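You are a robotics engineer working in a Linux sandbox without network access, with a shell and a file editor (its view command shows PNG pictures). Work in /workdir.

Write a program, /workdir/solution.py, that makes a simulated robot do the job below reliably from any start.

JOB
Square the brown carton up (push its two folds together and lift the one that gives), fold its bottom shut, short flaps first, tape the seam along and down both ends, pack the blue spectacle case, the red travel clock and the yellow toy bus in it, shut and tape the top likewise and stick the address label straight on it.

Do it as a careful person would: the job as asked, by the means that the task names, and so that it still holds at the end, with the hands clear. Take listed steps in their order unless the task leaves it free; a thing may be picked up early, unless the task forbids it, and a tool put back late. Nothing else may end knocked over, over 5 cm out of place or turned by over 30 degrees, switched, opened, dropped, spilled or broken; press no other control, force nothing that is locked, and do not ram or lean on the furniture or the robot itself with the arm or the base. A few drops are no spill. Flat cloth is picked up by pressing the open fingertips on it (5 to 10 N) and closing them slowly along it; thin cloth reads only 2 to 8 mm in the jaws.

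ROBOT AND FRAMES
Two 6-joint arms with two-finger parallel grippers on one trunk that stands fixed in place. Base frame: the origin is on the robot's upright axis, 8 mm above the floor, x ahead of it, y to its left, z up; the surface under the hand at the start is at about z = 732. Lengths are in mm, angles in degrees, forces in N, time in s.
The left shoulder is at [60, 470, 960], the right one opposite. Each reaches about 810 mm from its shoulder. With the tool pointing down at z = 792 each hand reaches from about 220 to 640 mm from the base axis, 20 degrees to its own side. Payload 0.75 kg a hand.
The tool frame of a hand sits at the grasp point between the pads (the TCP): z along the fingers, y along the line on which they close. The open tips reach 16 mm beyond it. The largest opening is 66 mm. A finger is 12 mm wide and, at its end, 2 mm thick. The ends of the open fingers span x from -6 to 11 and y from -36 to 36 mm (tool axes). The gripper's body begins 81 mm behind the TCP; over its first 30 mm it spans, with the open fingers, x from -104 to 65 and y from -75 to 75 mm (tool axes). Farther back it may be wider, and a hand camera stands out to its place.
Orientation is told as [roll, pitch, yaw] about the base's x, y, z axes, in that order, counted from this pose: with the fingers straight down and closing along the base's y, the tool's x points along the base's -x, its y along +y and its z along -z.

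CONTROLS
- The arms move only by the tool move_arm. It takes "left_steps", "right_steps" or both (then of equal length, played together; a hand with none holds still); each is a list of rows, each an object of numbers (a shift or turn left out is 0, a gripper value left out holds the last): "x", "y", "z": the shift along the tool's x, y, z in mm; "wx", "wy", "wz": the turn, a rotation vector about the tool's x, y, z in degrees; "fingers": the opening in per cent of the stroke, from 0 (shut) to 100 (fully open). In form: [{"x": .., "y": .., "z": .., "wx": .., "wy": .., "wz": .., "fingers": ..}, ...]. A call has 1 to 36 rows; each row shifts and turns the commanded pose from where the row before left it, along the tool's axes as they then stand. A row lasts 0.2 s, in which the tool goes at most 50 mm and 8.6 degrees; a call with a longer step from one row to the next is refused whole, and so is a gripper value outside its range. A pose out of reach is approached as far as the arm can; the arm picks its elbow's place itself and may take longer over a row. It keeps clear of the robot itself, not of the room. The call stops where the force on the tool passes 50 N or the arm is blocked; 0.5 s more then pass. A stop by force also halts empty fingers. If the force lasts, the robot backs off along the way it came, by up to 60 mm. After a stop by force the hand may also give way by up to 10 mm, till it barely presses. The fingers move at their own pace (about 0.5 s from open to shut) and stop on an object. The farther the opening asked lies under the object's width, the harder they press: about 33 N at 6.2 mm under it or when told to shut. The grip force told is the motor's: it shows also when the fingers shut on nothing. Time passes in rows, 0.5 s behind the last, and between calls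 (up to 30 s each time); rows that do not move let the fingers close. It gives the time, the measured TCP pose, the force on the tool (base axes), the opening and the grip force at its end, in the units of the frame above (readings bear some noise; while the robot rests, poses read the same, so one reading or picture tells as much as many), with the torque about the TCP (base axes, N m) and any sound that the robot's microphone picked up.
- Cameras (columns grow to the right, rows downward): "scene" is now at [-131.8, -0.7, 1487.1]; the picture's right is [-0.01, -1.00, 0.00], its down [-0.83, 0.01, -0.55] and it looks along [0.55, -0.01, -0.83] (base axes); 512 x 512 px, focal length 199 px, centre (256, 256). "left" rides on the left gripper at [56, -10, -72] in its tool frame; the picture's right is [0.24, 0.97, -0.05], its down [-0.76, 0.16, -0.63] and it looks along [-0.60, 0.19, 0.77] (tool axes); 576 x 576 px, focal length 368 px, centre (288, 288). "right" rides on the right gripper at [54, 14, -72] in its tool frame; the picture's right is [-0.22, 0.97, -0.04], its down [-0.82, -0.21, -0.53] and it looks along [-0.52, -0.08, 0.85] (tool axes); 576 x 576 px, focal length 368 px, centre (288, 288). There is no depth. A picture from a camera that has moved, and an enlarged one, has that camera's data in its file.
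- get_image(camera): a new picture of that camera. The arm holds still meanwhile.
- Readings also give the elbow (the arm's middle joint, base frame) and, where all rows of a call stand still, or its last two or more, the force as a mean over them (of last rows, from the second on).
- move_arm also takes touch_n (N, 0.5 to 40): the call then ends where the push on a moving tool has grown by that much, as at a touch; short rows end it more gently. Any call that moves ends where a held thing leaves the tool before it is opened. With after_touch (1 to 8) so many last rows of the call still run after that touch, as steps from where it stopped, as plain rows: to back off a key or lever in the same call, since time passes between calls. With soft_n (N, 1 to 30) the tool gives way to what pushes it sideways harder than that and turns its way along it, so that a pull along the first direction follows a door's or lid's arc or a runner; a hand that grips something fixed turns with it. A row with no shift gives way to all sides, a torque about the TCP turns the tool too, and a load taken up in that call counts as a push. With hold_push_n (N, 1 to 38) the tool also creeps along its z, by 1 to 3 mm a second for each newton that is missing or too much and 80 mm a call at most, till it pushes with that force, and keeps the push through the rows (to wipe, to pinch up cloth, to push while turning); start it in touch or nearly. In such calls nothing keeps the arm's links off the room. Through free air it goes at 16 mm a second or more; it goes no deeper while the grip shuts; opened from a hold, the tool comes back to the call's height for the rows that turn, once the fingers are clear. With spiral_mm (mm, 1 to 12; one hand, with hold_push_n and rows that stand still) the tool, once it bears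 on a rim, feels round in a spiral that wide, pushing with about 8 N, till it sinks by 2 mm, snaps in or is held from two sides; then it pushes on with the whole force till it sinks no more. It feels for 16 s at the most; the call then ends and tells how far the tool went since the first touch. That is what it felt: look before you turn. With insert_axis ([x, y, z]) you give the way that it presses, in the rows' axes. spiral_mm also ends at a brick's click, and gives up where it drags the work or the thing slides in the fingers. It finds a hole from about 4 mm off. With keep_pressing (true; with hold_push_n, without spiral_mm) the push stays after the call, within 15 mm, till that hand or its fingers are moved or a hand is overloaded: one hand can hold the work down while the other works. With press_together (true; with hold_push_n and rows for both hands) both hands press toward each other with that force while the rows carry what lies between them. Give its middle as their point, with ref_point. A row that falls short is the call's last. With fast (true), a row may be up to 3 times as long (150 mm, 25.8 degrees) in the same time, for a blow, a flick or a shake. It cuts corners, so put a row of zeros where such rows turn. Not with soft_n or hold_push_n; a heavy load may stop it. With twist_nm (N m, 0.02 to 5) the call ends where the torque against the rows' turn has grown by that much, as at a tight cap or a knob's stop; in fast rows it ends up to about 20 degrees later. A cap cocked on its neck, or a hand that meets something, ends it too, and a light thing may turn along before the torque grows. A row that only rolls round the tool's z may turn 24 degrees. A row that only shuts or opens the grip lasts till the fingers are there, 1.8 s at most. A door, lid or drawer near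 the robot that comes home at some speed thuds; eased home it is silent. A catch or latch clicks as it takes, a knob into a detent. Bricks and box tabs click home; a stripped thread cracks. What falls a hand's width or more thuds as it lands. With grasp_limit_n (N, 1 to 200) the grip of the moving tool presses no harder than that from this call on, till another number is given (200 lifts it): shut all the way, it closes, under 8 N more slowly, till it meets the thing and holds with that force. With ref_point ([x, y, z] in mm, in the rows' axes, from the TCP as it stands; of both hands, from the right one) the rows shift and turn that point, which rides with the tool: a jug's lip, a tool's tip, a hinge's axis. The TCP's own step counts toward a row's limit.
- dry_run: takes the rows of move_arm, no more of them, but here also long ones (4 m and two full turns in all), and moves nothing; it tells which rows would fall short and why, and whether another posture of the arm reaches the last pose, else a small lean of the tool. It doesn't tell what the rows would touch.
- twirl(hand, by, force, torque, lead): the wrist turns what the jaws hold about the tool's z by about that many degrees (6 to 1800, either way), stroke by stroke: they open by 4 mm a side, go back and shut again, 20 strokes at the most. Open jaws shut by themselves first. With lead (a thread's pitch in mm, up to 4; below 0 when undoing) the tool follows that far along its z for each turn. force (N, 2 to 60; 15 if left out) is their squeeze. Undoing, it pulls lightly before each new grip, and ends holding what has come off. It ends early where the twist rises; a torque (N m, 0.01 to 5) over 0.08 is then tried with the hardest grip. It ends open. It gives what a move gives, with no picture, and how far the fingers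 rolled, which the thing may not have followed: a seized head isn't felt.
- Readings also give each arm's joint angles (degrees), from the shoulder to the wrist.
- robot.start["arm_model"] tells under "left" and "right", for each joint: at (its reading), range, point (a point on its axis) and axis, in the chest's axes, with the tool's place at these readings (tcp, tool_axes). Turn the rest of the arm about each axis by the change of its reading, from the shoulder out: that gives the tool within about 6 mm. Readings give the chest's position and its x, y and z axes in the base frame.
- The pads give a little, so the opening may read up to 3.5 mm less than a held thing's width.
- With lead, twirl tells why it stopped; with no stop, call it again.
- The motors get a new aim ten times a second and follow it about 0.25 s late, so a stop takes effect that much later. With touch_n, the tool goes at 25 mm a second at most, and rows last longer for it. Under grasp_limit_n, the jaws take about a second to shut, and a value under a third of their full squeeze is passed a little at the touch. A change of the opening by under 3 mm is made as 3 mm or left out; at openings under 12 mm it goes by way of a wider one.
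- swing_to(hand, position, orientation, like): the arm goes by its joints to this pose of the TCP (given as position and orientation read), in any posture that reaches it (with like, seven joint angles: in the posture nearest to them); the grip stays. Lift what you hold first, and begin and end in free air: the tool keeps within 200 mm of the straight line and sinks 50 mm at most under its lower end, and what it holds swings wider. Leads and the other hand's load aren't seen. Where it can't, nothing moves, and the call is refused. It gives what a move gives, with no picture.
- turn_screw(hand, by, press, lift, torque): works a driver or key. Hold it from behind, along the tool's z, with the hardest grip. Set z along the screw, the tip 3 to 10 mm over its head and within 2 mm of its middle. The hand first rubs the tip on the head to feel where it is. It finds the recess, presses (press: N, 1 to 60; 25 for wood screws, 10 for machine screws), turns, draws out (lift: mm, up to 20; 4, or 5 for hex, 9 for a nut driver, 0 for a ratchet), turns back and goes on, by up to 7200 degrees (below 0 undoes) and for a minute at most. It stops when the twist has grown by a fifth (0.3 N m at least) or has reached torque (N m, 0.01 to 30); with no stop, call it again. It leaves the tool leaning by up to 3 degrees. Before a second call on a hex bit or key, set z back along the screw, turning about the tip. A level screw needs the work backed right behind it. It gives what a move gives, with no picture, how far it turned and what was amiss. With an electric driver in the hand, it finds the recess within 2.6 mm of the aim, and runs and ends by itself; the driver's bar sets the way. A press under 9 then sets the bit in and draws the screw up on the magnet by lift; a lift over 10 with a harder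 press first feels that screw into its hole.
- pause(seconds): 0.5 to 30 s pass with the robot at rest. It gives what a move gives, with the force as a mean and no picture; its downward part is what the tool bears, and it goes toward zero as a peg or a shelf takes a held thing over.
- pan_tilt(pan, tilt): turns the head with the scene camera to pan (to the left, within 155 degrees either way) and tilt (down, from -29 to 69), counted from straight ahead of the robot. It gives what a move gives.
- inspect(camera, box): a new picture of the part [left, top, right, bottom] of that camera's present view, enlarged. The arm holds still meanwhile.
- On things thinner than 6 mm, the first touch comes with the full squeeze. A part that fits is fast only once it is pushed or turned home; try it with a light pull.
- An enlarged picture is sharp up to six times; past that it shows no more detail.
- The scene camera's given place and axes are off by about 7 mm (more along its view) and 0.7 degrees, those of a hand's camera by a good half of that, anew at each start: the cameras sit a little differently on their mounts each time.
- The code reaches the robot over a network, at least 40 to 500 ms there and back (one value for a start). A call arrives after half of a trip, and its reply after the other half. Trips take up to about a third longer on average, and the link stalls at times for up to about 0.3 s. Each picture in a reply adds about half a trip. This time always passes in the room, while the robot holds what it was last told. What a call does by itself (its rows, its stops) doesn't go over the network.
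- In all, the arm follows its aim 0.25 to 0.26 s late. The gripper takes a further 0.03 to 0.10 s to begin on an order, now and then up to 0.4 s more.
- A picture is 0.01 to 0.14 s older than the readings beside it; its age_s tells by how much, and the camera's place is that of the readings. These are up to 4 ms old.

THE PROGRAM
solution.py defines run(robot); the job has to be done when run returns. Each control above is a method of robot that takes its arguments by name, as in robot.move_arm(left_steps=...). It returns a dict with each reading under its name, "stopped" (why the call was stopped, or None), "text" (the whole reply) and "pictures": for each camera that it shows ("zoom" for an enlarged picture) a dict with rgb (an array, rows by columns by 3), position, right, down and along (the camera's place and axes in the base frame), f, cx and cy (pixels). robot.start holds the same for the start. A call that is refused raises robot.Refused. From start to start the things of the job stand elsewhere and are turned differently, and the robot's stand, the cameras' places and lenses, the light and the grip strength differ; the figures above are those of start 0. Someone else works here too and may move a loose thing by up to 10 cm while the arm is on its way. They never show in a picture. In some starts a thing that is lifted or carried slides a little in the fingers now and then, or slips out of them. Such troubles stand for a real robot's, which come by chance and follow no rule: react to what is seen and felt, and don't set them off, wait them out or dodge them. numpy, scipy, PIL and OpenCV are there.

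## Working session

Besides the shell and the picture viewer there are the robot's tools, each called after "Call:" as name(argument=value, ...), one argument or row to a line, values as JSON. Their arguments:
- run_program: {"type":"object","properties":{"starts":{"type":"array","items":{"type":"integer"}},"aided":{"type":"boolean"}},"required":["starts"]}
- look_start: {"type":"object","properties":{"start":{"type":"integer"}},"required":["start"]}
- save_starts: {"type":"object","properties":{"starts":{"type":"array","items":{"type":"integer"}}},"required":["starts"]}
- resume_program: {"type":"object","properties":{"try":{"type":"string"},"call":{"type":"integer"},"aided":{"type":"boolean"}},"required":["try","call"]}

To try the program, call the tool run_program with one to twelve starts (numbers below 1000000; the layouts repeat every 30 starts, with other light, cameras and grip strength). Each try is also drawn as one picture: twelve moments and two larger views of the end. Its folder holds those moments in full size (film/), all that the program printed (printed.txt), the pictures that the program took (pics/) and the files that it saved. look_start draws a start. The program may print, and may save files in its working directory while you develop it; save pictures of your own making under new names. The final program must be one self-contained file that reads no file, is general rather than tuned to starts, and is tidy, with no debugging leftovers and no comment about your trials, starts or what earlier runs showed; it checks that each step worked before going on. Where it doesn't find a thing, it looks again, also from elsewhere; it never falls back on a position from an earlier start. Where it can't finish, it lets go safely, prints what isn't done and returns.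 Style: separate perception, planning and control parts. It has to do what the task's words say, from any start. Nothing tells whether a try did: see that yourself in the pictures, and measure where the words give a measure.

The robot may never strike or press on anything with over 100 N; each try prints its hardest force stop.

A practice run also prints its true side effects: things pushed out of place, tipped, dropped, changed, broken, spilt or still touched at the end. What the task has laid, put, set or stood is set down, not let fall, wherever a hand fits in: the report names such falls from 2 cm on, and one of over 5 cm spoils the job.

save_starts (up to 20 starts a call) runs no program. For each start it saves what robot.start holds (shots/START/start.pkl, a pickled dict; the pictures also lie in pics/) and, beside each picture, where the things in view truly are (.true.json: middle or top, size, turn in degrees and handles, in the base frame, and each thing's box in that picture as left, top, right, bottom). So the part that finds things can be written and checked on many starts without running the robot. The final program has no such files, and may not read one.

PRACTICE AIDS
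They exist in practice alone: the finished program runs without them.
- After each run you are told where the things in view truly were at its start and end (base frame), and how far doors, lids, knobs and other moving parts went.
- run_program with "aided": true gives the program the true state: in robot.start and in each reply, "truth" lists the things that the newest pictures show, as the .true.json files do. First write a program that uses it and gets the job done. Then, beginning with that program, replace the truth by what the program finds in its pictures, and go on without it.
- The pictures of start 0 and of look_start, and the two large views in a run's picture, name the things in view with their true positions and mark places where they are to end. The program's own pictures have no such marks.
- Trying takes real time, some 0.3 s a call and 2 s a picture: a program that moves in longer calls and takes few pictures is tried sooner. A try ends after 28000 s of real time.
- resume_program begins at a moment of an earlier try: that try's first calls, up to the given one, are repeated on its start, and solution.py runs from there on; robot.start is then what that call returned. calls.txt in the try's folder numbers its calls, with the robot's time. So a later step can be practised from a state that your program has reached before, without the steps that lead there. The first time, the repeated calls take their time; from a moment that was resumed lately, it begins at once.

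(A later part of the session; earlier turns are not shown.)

```bash
cd /workdir && cat > tmp/e.py <<'E'
import sys; sys.path.insert(0,'/workdir/dev')
from sub import *
sub('f_','points = np.vstack([coarse, fine[fine[:, 2] < 5]])','points = np.vstack([fine[fine[:, 2] < 5], coarse])')
sub('j_','yield Blocks(boxes).gaps(points).min() / 22','yield Blocks(boxes).gaps(points).min() / 18 - 0.25')
E
python3 tmp/e.py; cd dev; OMP_NUM_THREADS=1 python3 ../tmp/t.py | grep -v "centre\|^ \[\|^\[\["; cat ../src/h_plan.py; time OMP_NUM_THREADS=1 python3 sim.py square_up: all 2>&1 | cut -c1-200 | tail -50
```

```text
label [467.1, -36.2, 737.5] 3.0000000000000004 737.4812134471595
[304.17 -54.8  737.48] -44.0 True 89.85 [ 379.83 -127.87  810.98]
3.993946807428557 29.921163081062886
brown carton inside {'top': [382.0, -88.0, 793.0], 'size': [198.0, 128.0], 'yaw': -47.0}
206
171
151
# ======================================================================================
# Planning: room for an arm
# ======================================================================================

def around(*ranges):
    """All combinations of some values, each range given with its best value first; the best come first."""
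    ranks = grid(*[np.arange(len(values)) for values in ranges])
    order = np.argsort(((ranks / np.maximum(ranks.max(0), 2)) ** 2).sum(1), kind='stable')
    return [tuple(values[k] for values, k in zip(ranges, rank)) for rank in ranks[order]]


def either_way(reach, step):
    return sorted(steps(reach, step), key=abs)


class Choice(namedtuple('Choice', 'option slack')):
    """An option with its slack: 1 or more is ample, at 0 or less it will not do and the choice is false."""

    def __bool__(self):
        return bool(self.slack > 0)

    @property
    def needed(self):
        """The option, where the job cannot go on without one."""
        if not self:
            raise Cramped('there is no room for the hands')
        return self.option


def best_of(options, slack):
    """The first option with ample slack. The more fair ones have been seen, the less will do."""
    best, fair = Choice(None, 0.0), 0
    for option in options:
        choice = Choice(option, slack(option))
        best = max(best, choice, key=lambda each: each.slack)
        if best.slack * (1 + fair / 4) >= 1:
            break
        fair += bool(choice)
    return best


def least(slacks):
    """Make one slack of those that a generator yields, ending at the first that will not do."""
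    def slack(option):
        lowest = 1.0
        for value in slacks(option):
            lowest = min(lowest, float(value))
            if lowest <= 0:
                break
        return lowest
    return slack


class Room:
    """What one arm, with its hand and its load, has to keep clear of."""

    def __init__(self, side, boxes, width=WIDEST, load=NO_LOAD):
        self.arm, self.blocks = Kinematics(side), Blocks(boxes)
        self.hand = np.vstack([hand_points(round(width))] + [edge_points(box.corners(), 35) for box in load.boxes])

    def gaps(self, q):
        tool, joints, _ = self.arm.chain(q)
        ends = link_box(joints[2], joints[3], 32).corners()
        forearm = np.linspace(ends[::2], ends[1::2], 8).reshape(-1, 3)
        return self.blocks.gaps(np.vstack([tool.at(self.hand), forearm]))

    def slack(self, way, gap=12.0):
        """1 or more where a way is well within reach and clear by the gap, 0 or less where it is not at all."""
        angles = [self.arm.inverse(goal.pose) for goal in as_goals(way)]
        slack = min(map(self.arm.margin, angles)) / 12
        if slack <= 0 or np.abs(np.diff(angles, axis=0)).max(initial=0) > 170:
            return 0.0
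        return min(slack, min(self.gaps(q).min() for q in angles) / gap)

    def choose(self, options, gap=12.0):
        """The best of some ways."""
        return best_of(options, lambda way: self.slack(way, gap))

    def _raised(self, q, shift):
        raised = self.arm.inverse(self.arm.forward(q).shifted(shift), q)
        raised[2] = max(raised[2], CRANK + 20)
        return raised if self.arm.margin(raised) > 0 and np.abs(raised - q).max() < 60 else vec(*raised[:3], *q[3:])

    def _detours(self, start, goal):
        yield []
        for lift in (50, 100, 170, 250):
            first, last = self._raised(start, lift * UP), self._raised(goal, lift * UP)
            yield from ([last], [first], [first, last])
        chance = np.random.default_rng(0)
        for _ in range(150):
            first, middle, last = (self._raised(q, chance.uniform((-spread, -spread, 0), (spread, spread, 2 * spread)))
                                   for q, spread in ((start, 60), ((start + goal) / 2, 170), (goal, 60)))
            yield [first, middle, last]

    def _spaced(self, corners):
        path = []
        for a, b in zip(corners, corners[1:]):
            poses = [self.arm.forward(q) for q in np.linspace(a, b, 5)]
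            rows = max(np.max(np.divide(p.gap(n), (32, 6.4))) for p, n in zip(poses, poses[1:])) * 4
            path += list(np.linspace(a, b, int(max(rows, np.abs(b - a).max() / 12)) + 2)[1:])
        return path

    def route(self, start, pose):
        """Poses that lead from some joint angles to a pose, giving all things a berth."""
        goal = self.arm.inverse(pose)
        ends = [(self.arm.forward(q).p, self.gaps(q)) for q in (start, goal)]

        def is_clear(q, slope, berth):
            here = self.arm.forward(q).p
            needed = np.min([gaps - 5 + slope * norm(here - end) for end, gaps in ends], 0)
            return (self.gaps(q) >= np.minimum(needed, berth)).all()

        for care in ((0.25, 30), (0, 30), (0, 14), (0, 3)):
            for detour in self._detours(start, goal):
                path = self._spaced([start, *detour, goal])
                if all(is_clear(q, *care) for q in path):
                    return [self.arm.forward(q) for q in path]
        raise Trouble(f'there is no free way for the {self.arm.side} hand')


def raised(side, pose, height):
    """A pose with the fingertips straight above another's, and the hand leaning as far as its reach asks."""
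    arm, tip = Kinematics(side), pose.at(TIP) + height * UP
    outward = rot_z(heading(tip - arm.shoulder))
    poses = [tip_pose(tip, outward @ rot_y(-lean) @ outward.T @ pose.R) for lean in range(0, 25, 3)]
    return best_of(poses, lambda each: arm.margin(arm.inverse(each)) / 6).option or poses[0]


def choose_ways(ways, boxes, width=WIDEST):
    """For each hand the best of the ways that ways(side) yields."""
    chosen, slack = {}, 1.0
    for side in SIDES:
        choice = Room(side, boxes, width).choose(ways(side))
        if not choice:
            return choice
        chosen[side], slack = choice.option, min(slack, choice.slack)
    return Choice(chosen, slack)


0 8s sim857 [395, -90, -44]   
1 15s sim998 [350, -150, -39]   
2 11s sim940 [410, -130, -44]   
3 17s sim986 [365, -170, -44]   
4 10s sim928 [395, -90, -44]   HIT left feeder square_up>make_room>slide_flat_carton>drag>advance; HIT left label square_up>make_room>slide_flat_carton>drag>advance
5 22s sim938 [350, -150, -39]   
6 10s sim864 [425, -90, -44]   
7 8s sim850 [395, -90, -44]   
8 10s sim871 [410, -90, -39]   
9 33s sim1040 [335, -230, -44]   HIT left plate stick_label>lay_label>take_label>settle>bring_to_site>carry>squeeze
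10 9s sim912 [395, -90, -44]   
11 12s sim1020 [365, -90, -49]   
12 7s sim867 [395, -90, -44]   
13 8s sim914 [395, -90, -44]   
14 8s sim878 [395, -90, -44]   
15 31s sim1013 [335, -150, -54]   
16 12s sim1035 [395, -90, -44]   
17 11s sim950 [395, -130, -44]   
18 27s sim1105 [415, -230, -44]   
19 10s sim916 [395, -90, -44]   
20 17s sim923 [425, -90, -44]   
21 12s sim1010 [350, -130, -49]   
22 10s sim981 [395, -90, -44]   HIT left plate pack>pack_item>put_aside>pull_nearer>drag>advance
23 9s sim926 [395, -90, -44]   
24 15s sim958 [425, -90, -44]   
25 8s sim890 [395, -90, -44]   
26 13s sim952 [365, -110, -39]   
27 8s sim898 [395, -90, -44]   
28 7s sim903 [395, -90, -44]   
29 10s sim950 [395, -90, -44]   
real	3m17.705s
user	6m21.178s
sys	0m0.218s
```

```bash
cd /workdir/dev && cat > ../tmp/t.py <<'E'
import sys; sys.path.insert(0,'/workdir/dev')
from cp import *
j=load_job('111_start1','287'); s=j.scene
c=s.carton; print(c)
site=c._replace(base=upright(350,-110,s.table,-44),lying=False)
p=site.base.local(site.outline()); print(np.round(p[(p[:,2]<6)&(p[:,1]>60)],1).tolist())
print(site.base.local(s.feeder.corners()))
E
OMP_NUM_THREADS=1 python3 ../tmp/t.py
```

```text
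Carton(base=Pose(p=array([304.17, -54.8 , 737.48]), R=array([[ 0.72,  0.69,  0.  ],
       [-0.69,  0.72,  0.  ],
       [ 0.  ,  0.  ,  1.  ]])), lying=True, corner=np.float64(89.85), flaps=array([ 1. , -0.6,  0. , -0.4]), under=90.0)
[[-105.0, 61.2, 3.5], [-105.0, 73.5, 3.5], [-93.3, 73.5, 3.5], [-81.7, 73.5, 3.5], [-70.0, 73.5, 3.5], [-58.3, 73.5, 3.5], [-46.7, 73.5, 3.5], [-35.0, 61.2, 3.5], [-35.0, 73.5, 3.5], [-23.3, 73.5, 3.5], [-11.7, 73.5, 3.5], [5.8, 73.5, 3.5], [17.5, 73.5, 3.5], [29.2, 73.5, 3.5], [35.0, 67.0, 3.5], [46.7, 67.0, 3.5], [58.3, 67.0, 3.5], [70.0, 67.0, 3.5], [81.7, 67.0, 3.5], [93.3, 67.0, 3.5], [105.0, 67.0, 3.5]]
[[ 52.34  67.17   0.  ]
 [ 52.34  67.17  75.  ]
 [-35.42 149.01   0.  ]
 [-35.42 149.01  75.  ]
 [135.54 156.4    0.  ]
 [135.54 156.4   75.  ]
 [ 47.78 238.24   0.  ]
 [ 47.78 238.24  75.  ]]
```

```bash
cd /workdir && cat > tmp/e.py <<'E'
import sys; sys.path.insert(0,'/workdir/dev')
from sub import *
sub('f_','''    points = np.vstack([fine[fine[:, 2] < 5], coarse])
''','''    points = np.vstack([fine[fine[:, 2] < 5], coarse])
    points = points[np.argsort(-np.linalg.norm(points - coarse.mean(0), axis=1))]
''')
sub('j_','yield Blocks(boxes).gaps(points).min() / 18 - 0.25','yield Blocks(boxes).gaps(points).min() / 18 - 0.2')
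E
python3 tmp/e.py; cd dev; OMP_NUM_THREADS=1 python3 ../tmp/t.py | sed -n 4p; cd ..; bash dev/s.sh 103_start18 shut_bottom | cut -c1-190 | head -150
```

```text
[[-105.0, 61.2, 3.5], [-105.0, 73.5, 3.5], [-102.0, 64.2, 0.0], [-102.0, 70.0, 0.0], [-87.5, 73.5, 3.5], [-75.8, 73.5, 3.5], [-64.2, 73.5, 3.5], [-52.5, 73.5, 3.5], [-35.0, 61.2, 3.5], [-40.8, 73.5, 3.5], [-29.2, 73.5, 3.5], [-17.5, 73.5, 3.5], [-5.8, 73.5, 3.5], [17.5, 73.5, 3.5], [29.2, 73.5, 3.5], [35.0, 61.2, 3.5], [40.8, 73.5, 3.5], [52.5, 73.5, 3.5], [64.2, 73.5, 3.5], [75.8, 73.5, 3.5], [87.5, 73.5, 3.5], [99.2, 73.5, 3.5], [102.0, 64.2, 0.0], [105.0, 73.5, 3.5]]
## 103_start18
== shut_bottom done #146 t=354
#147 t=354 view look<look_for [316,-167,865] -49 90
fits [np.float64(1.03),None,None,None]
found tape gun ([351,-592,773],-34,np.float64(1.03))
#149 t=368 view is_gone<straddle [316,-167,865] -49 90
there 0.29 535
#150 straddle R [303,-590,759] sf[2,3,0] F[1,0,1] w54
#151 grasp R [302,-590,759] sf[2,3,0] F[-1,-1,3] w23
#152 take_gun R [306,-589,808] sf[-1,2,1] F[0,0,-6] w22
#155 set_down R [408,-554,773] sf[-5,0,-3] F[0,0,1] w22
#156 set_down R [408,-554,768] sf[-5,0,-3] F[0,0,2] w22
#157 set_down R [408,-555,762] sf[-5,0,-2] F[0,0,2] w22
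#158 set_down R [408,-555,759] sf[-5,0,-4] F[-1,0,12] w22
#159 release R [408,-555,759] sf[-5,0,-4] F[0,-2,12] w22
#160 release R [405,-555,754] sf[-2,0,1] F[1,0,1] w54
#161 lay_gun R [403,-554,829] sf[0,-1,0] F[-1,0,-1] w54
PRINT Once more,since the tape gun had to be laid ready.
#163 t=402 view look<look_for [316,-167,865] -49 90
fits [np.float64(1.09),None,None,None]
found tape gun ([413,-503,773],54,np.float64(1.09))
#165 t=410 view is_gone<straddle [316,-167,865] -49 90
there 0.41 1170
#166 straddle R [408,-545,763] sf[2,2,1] F[0,1,1] w54
#167 grasp R [408,-546,763] sf[1,2,1] F[-1,1,2] w22
#168 take_gun R [408,-544,813] sf[2,0,1] F[0,-1,-6] w22
#171 t=427 view look_at_gun [316,-167,865] -49 90
gun [4.4,-0.1,1.6,1.4,4.5,-2] 1.01
#173 t=436 view [316,-167,865] -49 90
  carton q=0.30 len=2575 [306,-166,866] yaw -48.4 corner 87 [45,84,49,92]
#175 hold_down L [330,-84,923] sf[3,-3,-3] F[1,0,14] w64
#176 draw_tape R [487,-243,1035] sf[1,0,0] F[3,1,-4] w22
#177 !! move_arm  ['heard: rip']
#177 press_roller R [482,-237,1052] sf[2,0,0] F[5,-5,-7] w22
sunk 0.9 [1,-1,0]
#178 !! move_arm  ['heard: rip']
#178 press_roller R [484,-236,1080] sf[0,-1,1] F[5,-5,-6] w22
sunk -0.2 [0,0,0]
#179 !! move_arm  ['heard: rip,rip']
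#179 press_roller R [431,-184,1106] sf[1,4,5] F[3,0,6] w22
sunk 1.1 [0,0,1]
#180 !! move_arm  ['heard: rip']
#180 press_roller R [400,-147,1106] sf[0,4,4] F[1,-1,4] w22
sunk -0.1 [0,0,1]
#181 draw_tape L [331,-87,954] sf[2,0,-5] F[0,0,-1] w66
#183 hold_down L [386,-68,919] sf[1,-5,0] F[3,-2,16] w0
#184 !! move_arm  ['heard: rip,rip,rip']
#184 press_roller R [337,-80,1106] sf[1,6,5] F[0,-3,3] w22
sunk 0.4 [0,0,2]
#185 !! move_arm  ['heard: rip,rip,rip']
#185 press_roller R [273,-4,1095] sf[0,4,4] F[0,-2,4] w22
sunk -0.4 [0,0,1]
#186 !! move_arm  ['heard: rip,rip,rip']
#186 press_roller R [214,67,1013] sf[-4,3,1] F[-6,6,-2] w22
sunk 6.1 [-4,5,-3]
#187 !! move_arm  ['heard: rip']
#187 press_roller R [216,66,1014] sf[-4,3,0] F[-5,6,-1] w22
sunk 5.5 [-8,9,-7]
#188 press_roller R [212,66,989] sf[1,2,0] F[-5,7,-2] w23
sunk 0.9 [-9,9,-8]
#189 press_roller R [212,66,990] sf[1,2,-1] F[-6,8,-3] w23
sunk 1.1 [-9,10,-9]
#190 !! move_arm  ['heard: snap']
#190 cut_tape R [242,32,1026] sf[2,1,-6] F[-4,9,-1] w23
#192 draw_tape R [507,-266,1125] sf[-1,3,-2] F[-3,-1,-6] w23
#193 draw_tape L [389,-72,955] sf[-3,-1,-5] F[0,-1,-1] w0
#196 set_down R [408,-550,776] sf[-2,1,-2] F[0,0,2] w22
#197 set_down R [407,-550,771] sf[-1,1,-1] F[-1,0,0] w22
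#198 set_down R [408,-550,767] sf[-1,1,-3] F[-1,1,3] w22
#199 set_down R [409,-551,764] sf[-3,2,-5] F[-3,0,8] w22
#200 release R [410,-551,764] sf[-4,2,-5] F[-3,0,14] w22
#201 release R [407,-552,758] sf[-1,3,2] F[-1,0,1] w54
#202 lay_gun R [405,-550,832] sf[1,0,2] F[0,0,-1] w54
#205 t=530 view look<look_for  [318,-164,865] -47 90
fits [np.float64(1.11),None,np.float64(0.87),None]
found tape gun ([412,-504,773],54,np.float64(1.11))
#207 t=538 view is_gone<straddle [318,-164,865] -47 90
there 0.42 1197
#208 straddle R [405,-551,757] sf[1,0,2] F[1,0,1] w54
#209 grasp R [405,-551,757] sf[1,1,2] F[0,0,4] w24
#210 take_gun R [405,-551,807] sf[1,0,2] F[0,0,-6] w22
#214 set_down R [310,-590,773] sf[-6,2,-3] F[-1,0,1] w22
#215 set_down R [311,-590,768] sf[-6,2,-3] F[0,-1,1] w22
#216 set_down R [311,-590,763] sf[-7,2,-3] F[1,-1,1] w22
#217 set_down R [311,-588,758] sf[-7,1,-3] F[0,0,0] w22
#218 release R [309,-587,757] sf[-5,0,-2] F[1,0,3] w22
#219 release R [307,-586,756] sf[-2,-1,-1] F[0,1,1] w54
#220 lay_gun R [304,-585,829] sf[1,-2,0] F[0,0,-1] w54
PRINT Once more,since the tape gun was not at its place.
#222 t=575 view look<look_for [318,-164,865] -47 90
fits [np.float64(1.1),None,None,None]
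found tape gun ([353,-600,773],-47,np.float64(1.1))
#223 t=575 view [318,-164,865] -47 90
  carton q=0.36 len=1310 [305,-160,866] yaw -47.1 corner 86.2 [90,90,90,90]
#224 t=575 view seam_is_taped<check_tape [318,-164,865] -47 90
tape [37,65,75]
tape [33,35,36]
#226 hand view
tape [35,102,113]
PRINT Once more,since the tape does not reach down the right end.
#228 t=591 view look<look_for [318,-164,865] -47 90
fits [np.float64(1.1),None,None,None]
found tape gun ([353,-600,773],-47,np.float64(1.1))
#230 t=599 view is_gone<straddle [318,-164,865] -47 90
there 0.3 144
#231 straddle R [310,-590,764] sf[2,-2,0] F[-1,0,2] w54
#232 grasp R [310,-590,763] sf[1,-2,1] F[-1,0,2] w22
#233 take_gun R [313,-589,814] sf[-1,-2,-1] F[1,1,-5] w22
#236 t=614 view look_at_gun [318,-164,865] -47 90
gun [3.6,0.8,1,0,0,-4] 1.05
#239 t=623 view [318,-164,865] -47 90
  carton q=0.32 len=1083 [304,-160,866] yaw -47.1 corner 86.2 [90,90,90,90]
#241 hold_down L [328,-77,921] sf[2,-5,-2] F[-3,4,16] w66
#242 draw_tape R [490,-233,1036] sf[0,0,-1] F[3,1,-4] w22
#243 !! move_arm  ['heard: rip']
#243 press_roller R [484,-228,1052] sf[0,0,0] F[3,-5,-7] w22
sunk 0.9 [1,-1,0]
#244 !! move_arm  ['heard: rip']
#244 press_roller R [484,-226,1082] sf[0,-1,-2] F[3,-4,-8] w22
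sunk 0.3 [1,-1,0]
#245 !! move_arm  ['heard: rip,rip']
#245 press_roller R [434,-175,1107] sf[-3,4,3] F[2,0,6] w22
sunk -0.7 [1,-1,-1]
#246 !! move_arm  ['heard: rip']
#246 press_roller R [398,-139,1108] sf[1,3,4] F[0,-2,3] w22
sunk 0.3 [1,-1,-1]
#247 draw_tape L [330,-81,952] sf[-1,-1,-2] F[0,0,-1] w66
#249 hold_down L [375,-65,919] sf[9,-1,1] F[2,0,15] w0
#250 !! move_arm  ['heard: rip,rip,rip']
#250 press_roller R [334,-71,1107] sf[0,4,5] F[1,-3,4] w22
sunk 0.6 [1,-1,0]
#251 !! move_arm  ['heard: rip,rip,rip']
#251 press_roller R [269,2,1095] sf[-1,3,5] F[1,-2,3] w22
sunk 0.6 [1,-1,1]
#252 !! move_arm  ['heard: rip,rip']
#252 press_roller R [209,71,1014] sf[-6,3,-1] F[-4,6,-2] w22
sunk 7 [-4,5,-3]
#253 press_roller R [210,69,1013] sf[-5,3,0] F[-6,6,-3] w22
sunk 6.3 [-9,9,-8]
#254 !! move_arm  ['heard: rip']
#254 press_roller R [206,71,991] sf[0,0,-2] F[-6,7,-3] w22
sunk 0.3 [-9,9,-9]
#255 !! move_arm  ['heard: snap']
#255 cut_tape R [235,37,1022] sf[2,0,-3] F[-5,8,-4] w22
#257 draw_tape R [511,-253,1127] sf[-4,1,-4] F[-3,1,-6] w22
#258 draw_tape L [378,-71,954] sf[6,4,-5] F[0,0,-2] w0
#260 !! move_arm stopped in row 33 (right hand): the held thing left the tool; the commanded pose is now the measured one []
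#261 release R [437,-530,930] sf[0,-1,-1] F[0,1,-1] w0
#262 release R [438,-530,932] sf[-1,0,-3] F[0,0,-1] w66
PRINT Once more,since the right hand has missed or lost what it was to hold.
```

```bash
cd /workdir && grep -h -A1 "hand view" runs/103_start*/log.txt | grep "^tape" | tr '\n' ' '; echo; for s in 18 23; do grep -A1 "hand view" runs/103_start$s/log.txt | tr '\n' ' '; echo; done; cd dev; cat > ../tmp/t.py <<'E'
import sys; sys.path.insert(0,'/workdir/dev')
from cp import *
ims=[]
for run in ('103_start18','103_start23'):
  for f in sorted(glob.glob(f'/workdir/runs/{run}/p*_hand.png'))[:4]:
    n=int(f.split('/p')[-1].split('_')[0]); j=load_job(run,n); c=j.scene.carton; p=load_pic(f); im=p.rgb.copy()
    px=p.project(c.rim.at(grid(*RIGHT_END, (-46, -10, 10, 46))[:, (0, 2, 1)]))
    for q in px[np.arange(len(px))%24<4].tolist()+px[-4:].tolist(): cv2.circle(im,(int(q[0]),int(q[1])),1,(0,255,0),-1)
    ims.append(crop(p,c.rim.at((END,0,-30)),90,400,im))
montage(ims,4)
E
OMP_NUM_THREADS=1 python3 ../tmp/t.py
```

```text
tape [79, 102, 130] tape [35, 102, 113] tape [35, 94, 117] tape [41, 116, 124] tape [39, 114, 131] tape [20, 96, 119] tape [62, 78, 118] tape [49, 79, 122] tape [31, 112, 124] tape [21, 70, 123] tape [18, 69, 123] tape [18, 54, 135] tape [22, 34, 133] tape [71, 104, 119] tape [105, 113, 155] tape [116, 137, 159] tape [18, 33, 91] tape [39, 48, 63] tape [120, 123, 135] tape [104, 120, 134] 
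#226 hand view tape [35, 102, 113] -- #286 hand view tape [35, 94, 117] -- #361 hand view tape [41, 116, 124] -- #424 hand view tape [39, 114, 131] -- #489 hand view tape [20, 96, 119] 
#228 hand view tape [31, 112, 124] -- #292 hand view tape [21, 70, 123] -- #333 hand view tape [18, 69, 123] -- #391 hand view tape [18, 54, 135] -- #435 hand view tape [22, 34, 133] -- #677 hand view tape [71, 104, 119] Traceback (most recent call last):
  File "/workdir/dev/../tmp/t.py", line 6, in <module>
    n=int(f.split('/p')[-1].split('_')[0]); j=load_job(run,n); c=j.scene.carton; p=load_pic(f); im=p.rgb.copy()
                                              ~~~~~~~~^^^^^^^
  File "/workdir/dev/cp.py", line 7, in load_job
    n,d=_U(open(glob.glob(f'/workdir/runs/{run}/cp_{name}.pkl')[0],'rb')).load(); j=Job.__new__(Job); j.__dict__.update(d); return j
                ~~~~~~~~~~~~~~~~~~~~~~~~~~~~~~~~~~~~~~~~~~~~~~~^^^
IndexError: list index out of range
```

View /workdir/tmp/m.png

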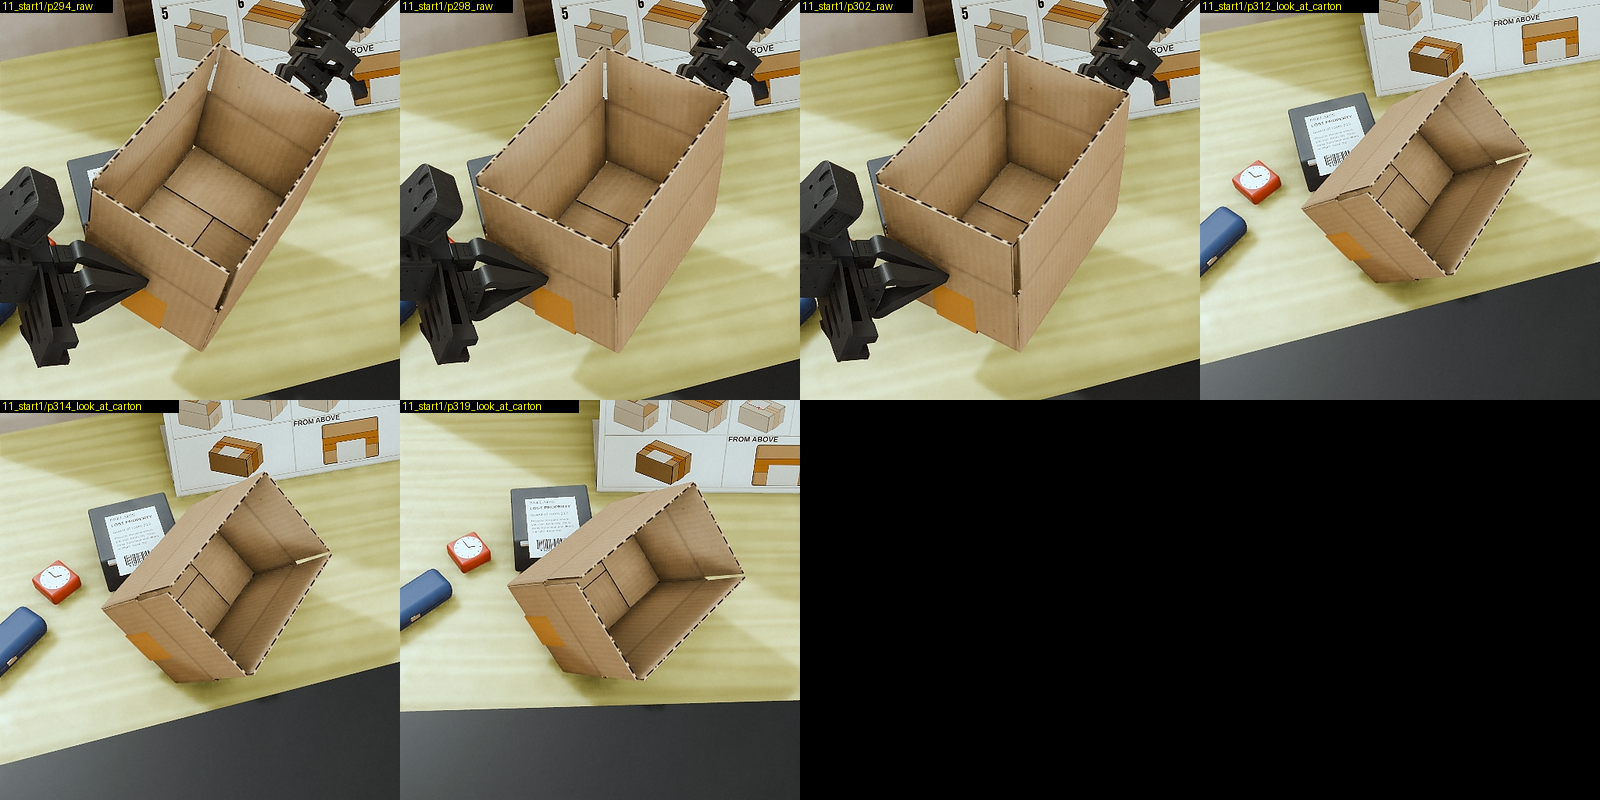

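```bash
cd /workdir/dev; sed -i 's/load_job(run,n)/load_job(run,n-1)/' ../tmp/t.py; OMP_NUM_THREADS=1 python3 ../tmp/t.py; sed -n '/^class Colours/,/^def /p' ../src/d_match.py
```

```text
class Colours:
    """Soft masks of some colours, judged against the surroundings of a point."""

    def __init__(self, picture, near):
        level = np.log(cv2.GaussianBlur(picture.rgb.astype(np.float32), (0, 0), 1.0) + 12)
        red, warm = level[..., 0] - level[..., 1], level[..., 0] - level[..., 2]
        bright = level.max(2)
        nearby = np.ones((int(44 * picture.scale(near)) | 1,) * 2, np.uint8)
        brightest = cv2.dilate(bright, nearby)
        table = picture.cover([area(near + (50, 0, 0), 150, 150, 150)]) & ~picture.hidden
        self.red = np.clip((red - np.median(red[table]) - 0.15) / 0.35, 0, 1)
        self.yellowness = level[..., 1] - level[..., 2]
        rosy = red - self.yellowness
        pink = np.clip((rosy - np.median(rosy[table]) - 0.12) / 0.2, 0, 1) * np.clip((red - 0.2) / 0.2, 0, 1)
        self.glossy_red = np.maximum(self.red, pink)
        self.blue = np.clip((-warm - 0.05) / 0.3, 0, 1)
        self.glossy_blue = cv2.dilate(self.blue, nearby) * np.clip((np.median(warm[table]) - warm) / 0.25, 0, 1)
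        self.dark = np.clip((brightest - bright - 0.2) / 0.4, 0, 1)
        self.warm = np.clip(warm / 0.2, 0, 1) * (1 - self.dark)
        self.pale = np.clip(2 - 2.5 * np.abs(warm) / max(np.median(warm[table]), 0.5), 0, 1) * (1 - self.dark)
        self.amber = np.clip((self.yellowness - np.median(self.yellowness[table])) / 0.3, 0, 1)
```

View /workdir/tmp/m.png

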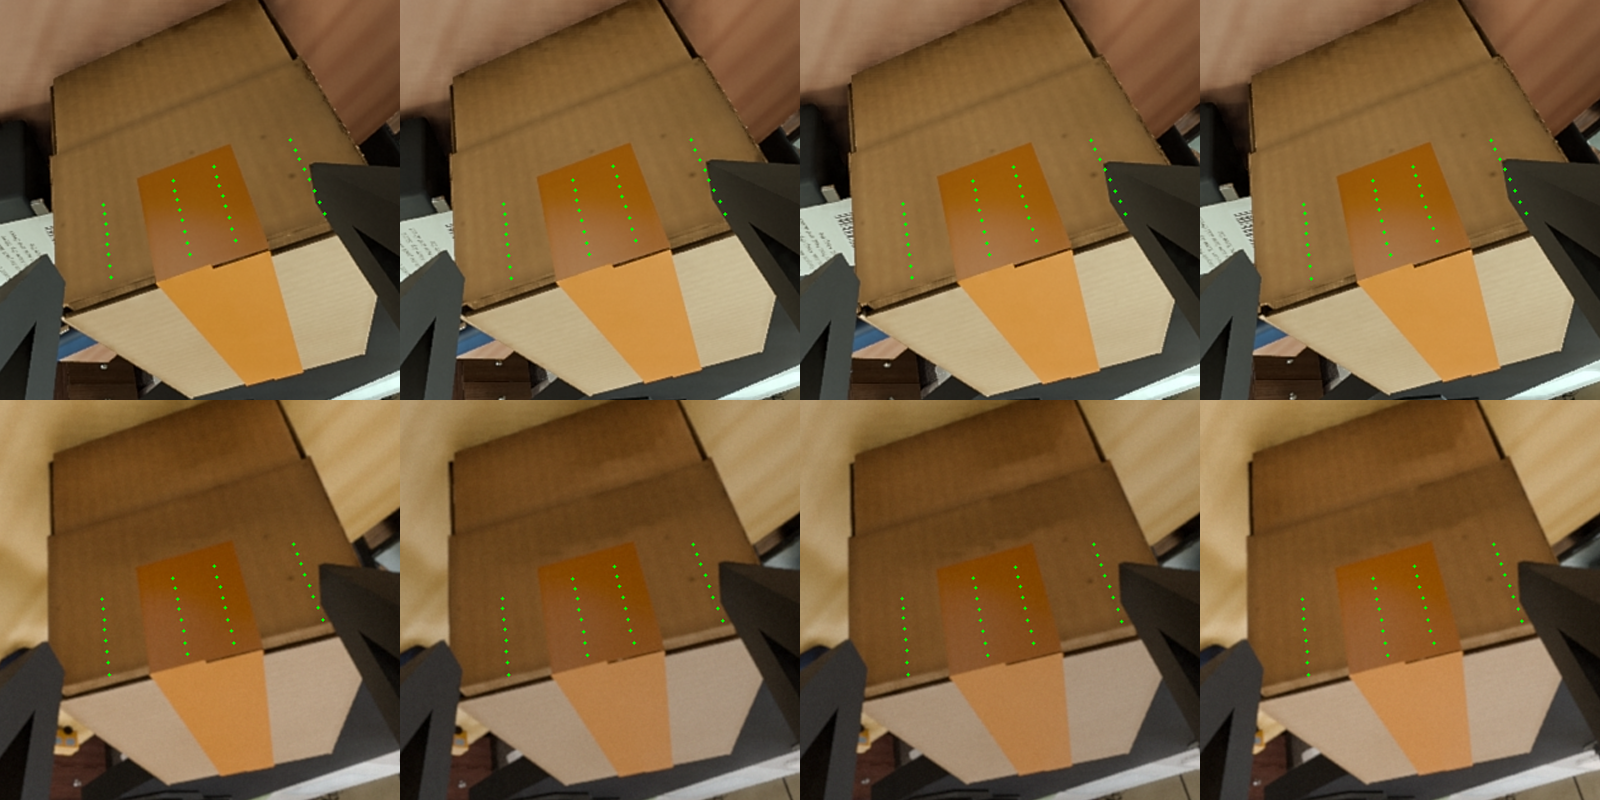

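```bash
cd /workdir/dev; cat > ../tmp/t.py <<'E'
import sys; sys.path.insert(0,'/workdir/dev')
from cp import *
def con(p,c,xs,zs):
    px=p.project(c.rim.at(grid(xs,zs,(-38,-12,0,12,38))[:, (0, 2, 1)]))
    L=np.log(cv2.GaussianBlur(p.rgb.astype(np.float32),(0,0),1.0)+12)
    out=[]
    for ch in (L[...,1]-L[...,2],L[...,0]-L[...,1],L[...,0]-L[...,2]):
        a=sample(ch,px).reshape(-1,5); out.append(a[:,1:4].max(1)-a[:,::4].max(1))
    return np.array(out)
rows=[]
for f in sorted(glob.glob('/workdir/runs/*/p*_hand.png')+glob.glob('/workdir/runs/*/p*_seam_is_taped.png')):
    run=f.split('/')[-2]
    if int(run[:3])<85: continue
    n=int(f.split('/p')[-1].split('_')[0])
    try: j=load_job(run,n-1)
    except Exception as e: continue
    c=j.scene.carton; p=load_pic(f)
    if not c.shut: continue
    for name,part in ([('R',RIGHT_END)] if 'hand' in f else [('L',LEFT_END),('S',SEAM)]):
        a=con(p,c,*part); b=con(p,c,part[0],range(-92,-68)) if name!='S' else a*0
        rows.append((name,run,n,f0(100*a.min(1)),f0(100*np.median(a,1)),f0(100*np.median(b,1))))
for name in 'RLS':
    r=[x for x in rows if x[0]==name]; print(name,len(r),'null max',np.max([x[5] for x in r],0))
    for x in sorted(r,key=lambda x:x[3][2])[:14]: print(*x)
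E
OMP_NUM_THREADS=1 python3 ../tmp/t.py
```

```text
R 38 null max [ 90  19 106]
R 106_start29 275 [-12, -9, -21] [-2, -1, -3] [0, 0, -1]
R 106_start29 276 [-18, -2, -20] [8, 8, 16] [-4, -2, -7]
R 091_start14 426 [18, -8, 13] [60, 16, 76] [49, 16, 64]
R 091_start16 275 [5, 15, 18] [12, 16, 27] [-4, -1, -5]
R 103_start18 286 [8, 11, 19] [97, 19, 116] [-2, 0, -2]
R 103_start18 489 [8, 12, 20] [100, 20, 121] [-1, 0, -2]
R 103_start18 424 [10, 12, 22] [99, 20, 119] [-1, -1, -2]
R 091_start7 434 [15, 9, 24] [26, 12, 36] [26, 14, 39]
R 103_start28 439 [5, -6, 24] [23, 20, 42] [4, 18, 23]
R 103_start18 361 [14, 12, 26] [104, 19, 123] [-1, 0, -1]
R 103_start18 226 [17, 13, 31] [102, 21, 123] [-1, -1, -1]
R 103_start23 391 [19, 11, 31] [60, 15, 75] [-1, 0, -2]
R 103_start23 435 [20, 11, 33] [38, 13, 51] [-1, 0, -1]
R 103_start23 292 [24, 12, 36] [81, 16, 97] [2, 0, 2]
L 42 null max [127  20 147]
L 103_start18 359 [30, 16, 46] [32, 17, 48] [-1, -1, -2]
L 103_start18 422 [30, 16, 47] [32, 17, 49] [-1, 0, -2]
L 103_start18 487 [31, 16, 47] [32, 17, 49] [-2, -1, -3]
L 103_start28 216 [31, 17, 48] [33, 18, 50] [-1, -1, -2]
L 103_start18 224 [33, 17, 50] [34, 18, 52] [-1, -1, -2]
L 103_start18 284 [33, 16, 50] [33, 17, 51] [-2, 0, -2]
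L 103_start9 476 [40, 7, 53] [43, 14, 59] [76, 13, 89]
L 103_start1 252 [40, 14, 55] [42, 15, 56] [-5, -3, -8]
L 091_start1 234 [44, 14, 57] [45, 15, 60] [-4, -2, -6]
L 103_start9 249 [46, 16, 62] [48, 16, 64] [-2, 0, -3]
L 103_start29 250 [47, 17, 64] [52, 19, 71] [-4, -3, -6]
L 103_start28 436 [49, 10, 69] [98, 17, 109] [36, 16, 52]
L 103_start23 675 [51, 18, 72] [54, 21, 77] [127, 20, 147]
L 103_start23 226 [56, 23, 79] [58, 24, 82] [0, 0, 0]
S 42 null max [0 0 0]
S 091_start1 234 [19, 16, 35] [22, 16, 38] [0, 0, 0]
S 103_start1 252 [19, 16, 36] [23, 17, 39] [0, 0, 0]
S 103_start9 249 [30, 12, 45] [37, 14, 51] [0, 0, 0]
S 103_start9 476 [32, 13, 45] [41, 15, 56] [0, 0, 0]
S 103_start18 359 [34, 17, 51] [59, 20, 78] [0, 0, 0]
S 103_start18 422 [35, 16, 52] [59, 20, 79] [0, 0, 0]
S 103_start18 284 [37, 16, 54] [61, 20, 81] [0, 0, 0]
S 103_start18 487 [37, 17, 54] [60, 20, 80] [0, 0, 0]
S 103_start18 224 [37, 17, 55] [61, 20, 81] [0, 0, 0]
S 103_start23 331 [38, 21, 60] [44, 22, 67] [0, 0, 0]
S 103_start24 651 [42, 16, 60] [65, 19, 84] [0, 0, 0]
S 103_start23 226 [39, 21, 61] [44, 22, 67] [0, 0, 0]
S 103_start23 290 [39, 21, 61] [45, 22, 67] [0, 0, 0]
S 103_start23 675 [40, 21, 61] [46, 24, 71] [0, 0, 0]
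```

```bash
cd /workdir && cat > tmp/e.py <<'E'
import sys; sys.path.insert(0,'/workdir/dev')
from sub import *
between('g_','def tape_contrast','class Scene','''def tape_contrast(picture, carton, xs, zs):
    """How much warmer the colour is than on the board to either side, at each point of a part of the tape's way."""
    pixels = picture.project(carton.rim.at(grid(xs, zs, (-42, -12, 0, 12, 42))[:, (0, 2, 1)]))
    across = sample(Colours(picture, carton.middle).warmth, pixels).reshape(-1, 5)
    return across[:, 1:4].max(1) - across[:, ::4].max(1)


def shows_tape(picture, carton, part):
    contrast = tape_contrast(picture, carton, *part)
    log('tape', f0(100 * np.percentile(contrast, (0, 50, 100))))
    return np.median(contrast) > 0.15 and contrast.min() > 0.07


''')
sub('d_',"        self.yellowness = level[..., 1] - level[..., 2]\n","        self.warmth, self.yellowness = warm, level[..., 1] - level[..., 2]\n")
E
python3 tmp/e.py; bash dev/s.sh 103_start18 shut_bottom | grep -v "press_roller\|^sunk\|heard: rip\|set_down\|release\|draw_tape\|hold_down\|cut_tape\|snap\|^fits" | sed 's/np.float64//g' | cut -c1-170 | sed -n '/^#260/,$p' | awk '/^#4[89][0-9]|^#5/{f=1} f||/PRINT|left the tool|found/' | head -150
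```

```text
#260 !! move_arm stopped in row 33 (right hand): the held thing left the tool; the commanded pose is now the measured one []
PRINT Once more,since the right hand has missed or lost what it was to hold.
found tape gun ([480,-498,773],96,(1.04))
PRINT Once more,since the tape gun was not at its place.
found tape gun ([342,-599,773],-45,(1.07))
PRINT Once more,since the tape does not reach down the right end.
found tape gun ([342,-599,773],-46,(1.07))
found tape gun ([425,-506,773],48,(1.04))
PRINT Once more,since the tape gun was not at its place.
found tape gun ([351,-598,773],-47,(1.08))
PRINT Once more,since the tape does not reach down the right end.
found tape gun ([351,-598,773],-47,(1.07))
found tape gun ([425,-519,773],48,(1.05))
PRINT Once more,since the tape gun was not at its place.
found tape gun ([352,-602,773],-44,(1.06))
PRINT Once more,since the tape does not reach down the right end.
found tape gun ([353,-600,773],-47,(1.1))
found tape gun ([419,-507,773],43,(1.09))
#483 lay_gun R [304,-588,827] sf[0,0,2] F[0,0,-1] w54
PRINT Once more,since the tape gun was not at its place.
#485 t=1319 view look<look_for  [313,-159,865] -45 90
found tape gun ([357,-605,773],-47,(1.08))
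#486 t=1319 view  [313,-159,865] -45 90
  carton q=0.34 len=1303 [302,-158,866] yaw -44.6 corner 87.4 [90,90,90,90]
#487 t=1319 view seam_is_taped<check_tape  [313,-159,865] -45 90
tape [38,63,76]
tape [33,35,38]
#489 hand view
tape [20,96,119]
PRINT Once more,since the tape does not reach down the right end.
#491 t=1335 view look<look_for  [313,-159,865] -45 90
found tape gun ([357,-605,773],-47,(1.1))
#493 t=1344 view is_gone<straddle [313,-159,865] -45 90
there 0.29 67
#494 straddle R [313,-595,765] sf[2,-1,-2] F[-1,0,1] w54
#495 grasp R [316,-594,766] sf[-1,-2,-2] F[0,0,2] w22
#496 take_gun R [315,-594,816] sf[0,-2,-2] F[0,-1,-5] w22
#499 t=1359 view look_at_gun [313,-159,865] -45 90
gun [1,-0.8,0,0,9,6.5] 0.59
#500 t=1359 view look_at_gun [313,-159,865] -45 90
gun [8.8,0.9,-1.2,-0.6,9,-2.3] 0.6
#504 t=1367 view look_at_gun [313,-159,865] -45 90
gun [-2,-0.8,0,-1.5,9,0.5] 0.63
#512 t=1381 view [313,-159,865] -45 90
  carton q=0.31 len=1088 [302,-158,866] yaw -44.6 corner 87.4 [90,90,90,90]
#539 lay_gun R [410,-553,837] sf[-1,2,-3] F[0,0,-1] w54
#542 t=1475 view look<look_for  [313,-161,865] -44 90
found tape gun ([422,-508,773],43,(1.07))
#544 t=1483 view is_gone<straddle [313,-161,865] -44 90
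there 0.42 1178
#545 straddle R [408,-555,761] sf[0,2,-2] F[0,0,1] w54
#546 grasp R [406,-555,761] sf[1,2,-2] F[-2,0,3] w25
#547 take_gun R [410,-556,809] sf[-3,3,0] F[0,0,-6] w23
#548 !! move_arm stopped in row 23 (right hand): the held thing left the tool; the commanded pose is now the measured one ['heard: thud']
PRINT Once more,since the right hand has missed or lost what it was to hold.
#553 t=1501 view look<look_for  [313,-161,865] -44 90
found tape gun ([412,-638,824],121,(1.01))
#554 t=1501 view look<look_for  [313,-161,865] -44 90
found tape gun ([413,-639,824],121,(1.1))
#555 t=1501 view look<look_for  [313,-161,865] -44 90
found tape gun ([414,-635,824],125,(0.99))
#557 find_gun R [420,-572,853] sf[1,-1,0] F[0,0,-1] w0
PRINT Once more,since the tape gun had to be turned over.
#559 t=1522 view look<look_for  [313,-161,865] -44 90
found tape gun ([460,-612,824],102,(1.1))
#561 t=1530 view is_gone<straddle  [313,-161,865] -44 90
there 0.4 1070
#562 straddle R [468,-638,781] sf[0,-2,0] F[0,0,1] w64
#563 grasp R [468,-638,781] sf[-1,-2,0] F[-1,-1,1] w46
PRINT Once more,since the right hand has missed or lost what it was to hold.
#567 t=1543 view look<look_for  [313,-161,865] -44 90
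found tape gun ([457,-610,824],102,(1.06))
#569 t=1551 view is_gone<straddle  [313,-161,865] -44 90
there 0.4 1066
#570 straddle R [467,-637,782] sf[-2,-2,-1] F[1,0,1] w66
#571 grasp R [467,-637,782] sf[-2,-2,-1] F[-1,0,2] w46
PRINT Once more,since the right hand has missed or lost what it was to hold.
#575 t=1564 view look<look_for  [313,-161,865] -44 90
found tape gun ([457,-609,824],102,(1.05))
#577 t=1572 view is_gone<straddle  [313,-161,865] -44 90
there 0.38 1066
#578 straddle R [465,-638,783] sf[-1,1,-1] F[0,0,1] w66
#579 grasp R [465,-638,782] sf[-1,0,-1] F[-1,0,2] w46
PRINT Once more,since the right hand has missed or lost what it was to hold.
#583 t=1584 view look<look_for  [313,-161,865] -44 90
found tape gun ([452,-612,824],96,(1.05))
#585 t=1592 view is_gone<straddle  [313,-161,865] -44 90
there 0.37 1098
#586 straddle R [456,-641,781] sf[0,1,0] F[1,0,1] w66
#587 grasp R [456,-641,781] sf[0,1,0] F[0,0,2] w46
PRINT Once more,since the right hand has missed or lost what it was to hold.
#591 t=1605 view look<look_for  [313,-161,865] -44 90
found tape gun ([448,-608,824],96,(1.1))
#593 t=1613 view is_gone<straddle  [313,-161,865] -44 90
there 0.41 1097
#594 straddle R [453,-636,783] sf[-1,-1,-1] F[0,-1,0] w66
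#595 grasp R [453,-635,781] sf[-1,-2,0] F[0,0,6] w46
PRINT Once more,since the right hand has missed or lost what it was to hold.
#599 t=1626 view look<look_for  [313,-161,865] -44 90
found tape gun ([442,-609,824],90,(1.06))
#601 t=1634 view is_gone<straddle  [313,-161,865] -44 90
there 0.38 1126
#602 !! move_arm stopped in row 8 (right hand): the force on the tool changed by as much as was asked; the commanded pose now lies on the row's line,as far along as t []
#602 straddle R [451,-639,815] sf[0,0,0] F[0,-1,4] w66
#603 withdraw R [453,-641,903] sf[-3,2,-9] F[1,1,-1] w66
PRINT Once more,since a finger came down on the tape gun.
#606 t=1645 view look<look_for  [313,-161,865] -44 90
found tape gun ([450,-608,824],96,(1.11))
#608 t=1653 view is_gone<straddle  [313,-161,865] -44 90
there 0.42 1097
#609 straddle R [455,-636,781] sf[0,-1,0] F[0,0,1] w66
#610 grasp R [455,-636,781] sf[0,-2,1] F[-1,0,2] w46
PRINT Once more,since the right hand has missed or lost what it was to hold.
#614 t=1665 view look<look_for  [313,-161,865] -44 90
found tape gun ([444,-609,824],90,(1.06))
#616 t=1674 view is_gone<straddle  [313,-161,865] -44 90
there 0.38 1126
#617 straddle R [447,-637,782] sf[-2,-1,-1] F[-1,0,0] w66
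#618 grasp R [447,-637,782] sf[-1,-1,0] F[0,0,2] w46
PRINT Once more,since the right hand has missed or lost what it was to hold.
#622 t=1686 view look<look_for [313,-161,865] -44 90
found tape gun ([441,-606,824],90,(1.12))
#624 t=1695 view is_gone<straddle  [313,-161,865] -44 90
there 0.43 1125
#625 straddle R [443,-635,782] sf[0,0,0] F[0,0,0] w66
#626 grasp R [443,-635,781] sf[0,0,0] F[0,0,1] w46
PRINT Once more,since the right hand has missed or lost what it was to hold.
#630 t=1708 view look<look_for [313,-161,865] -44 90
found tape gun ([435,-606,824],84,(1.08))
#632 t=1716 view is_gone<straddle  [313,-161,865] -44 90
there 0.39 1163
#633 straddle R [435,-636,784] sf[-1,1,-2] F[0,-1,1] w66
#634 grasp R [435,-636,783] sf[-1,1,-2] F[0,-1,2] w46
<run_path>.Trouble: the right hand has missed or lost what it was to hold

PRINT FAILED tape_bottom #636 Trouble('the right hand has missed or lost what it was to hold')
```

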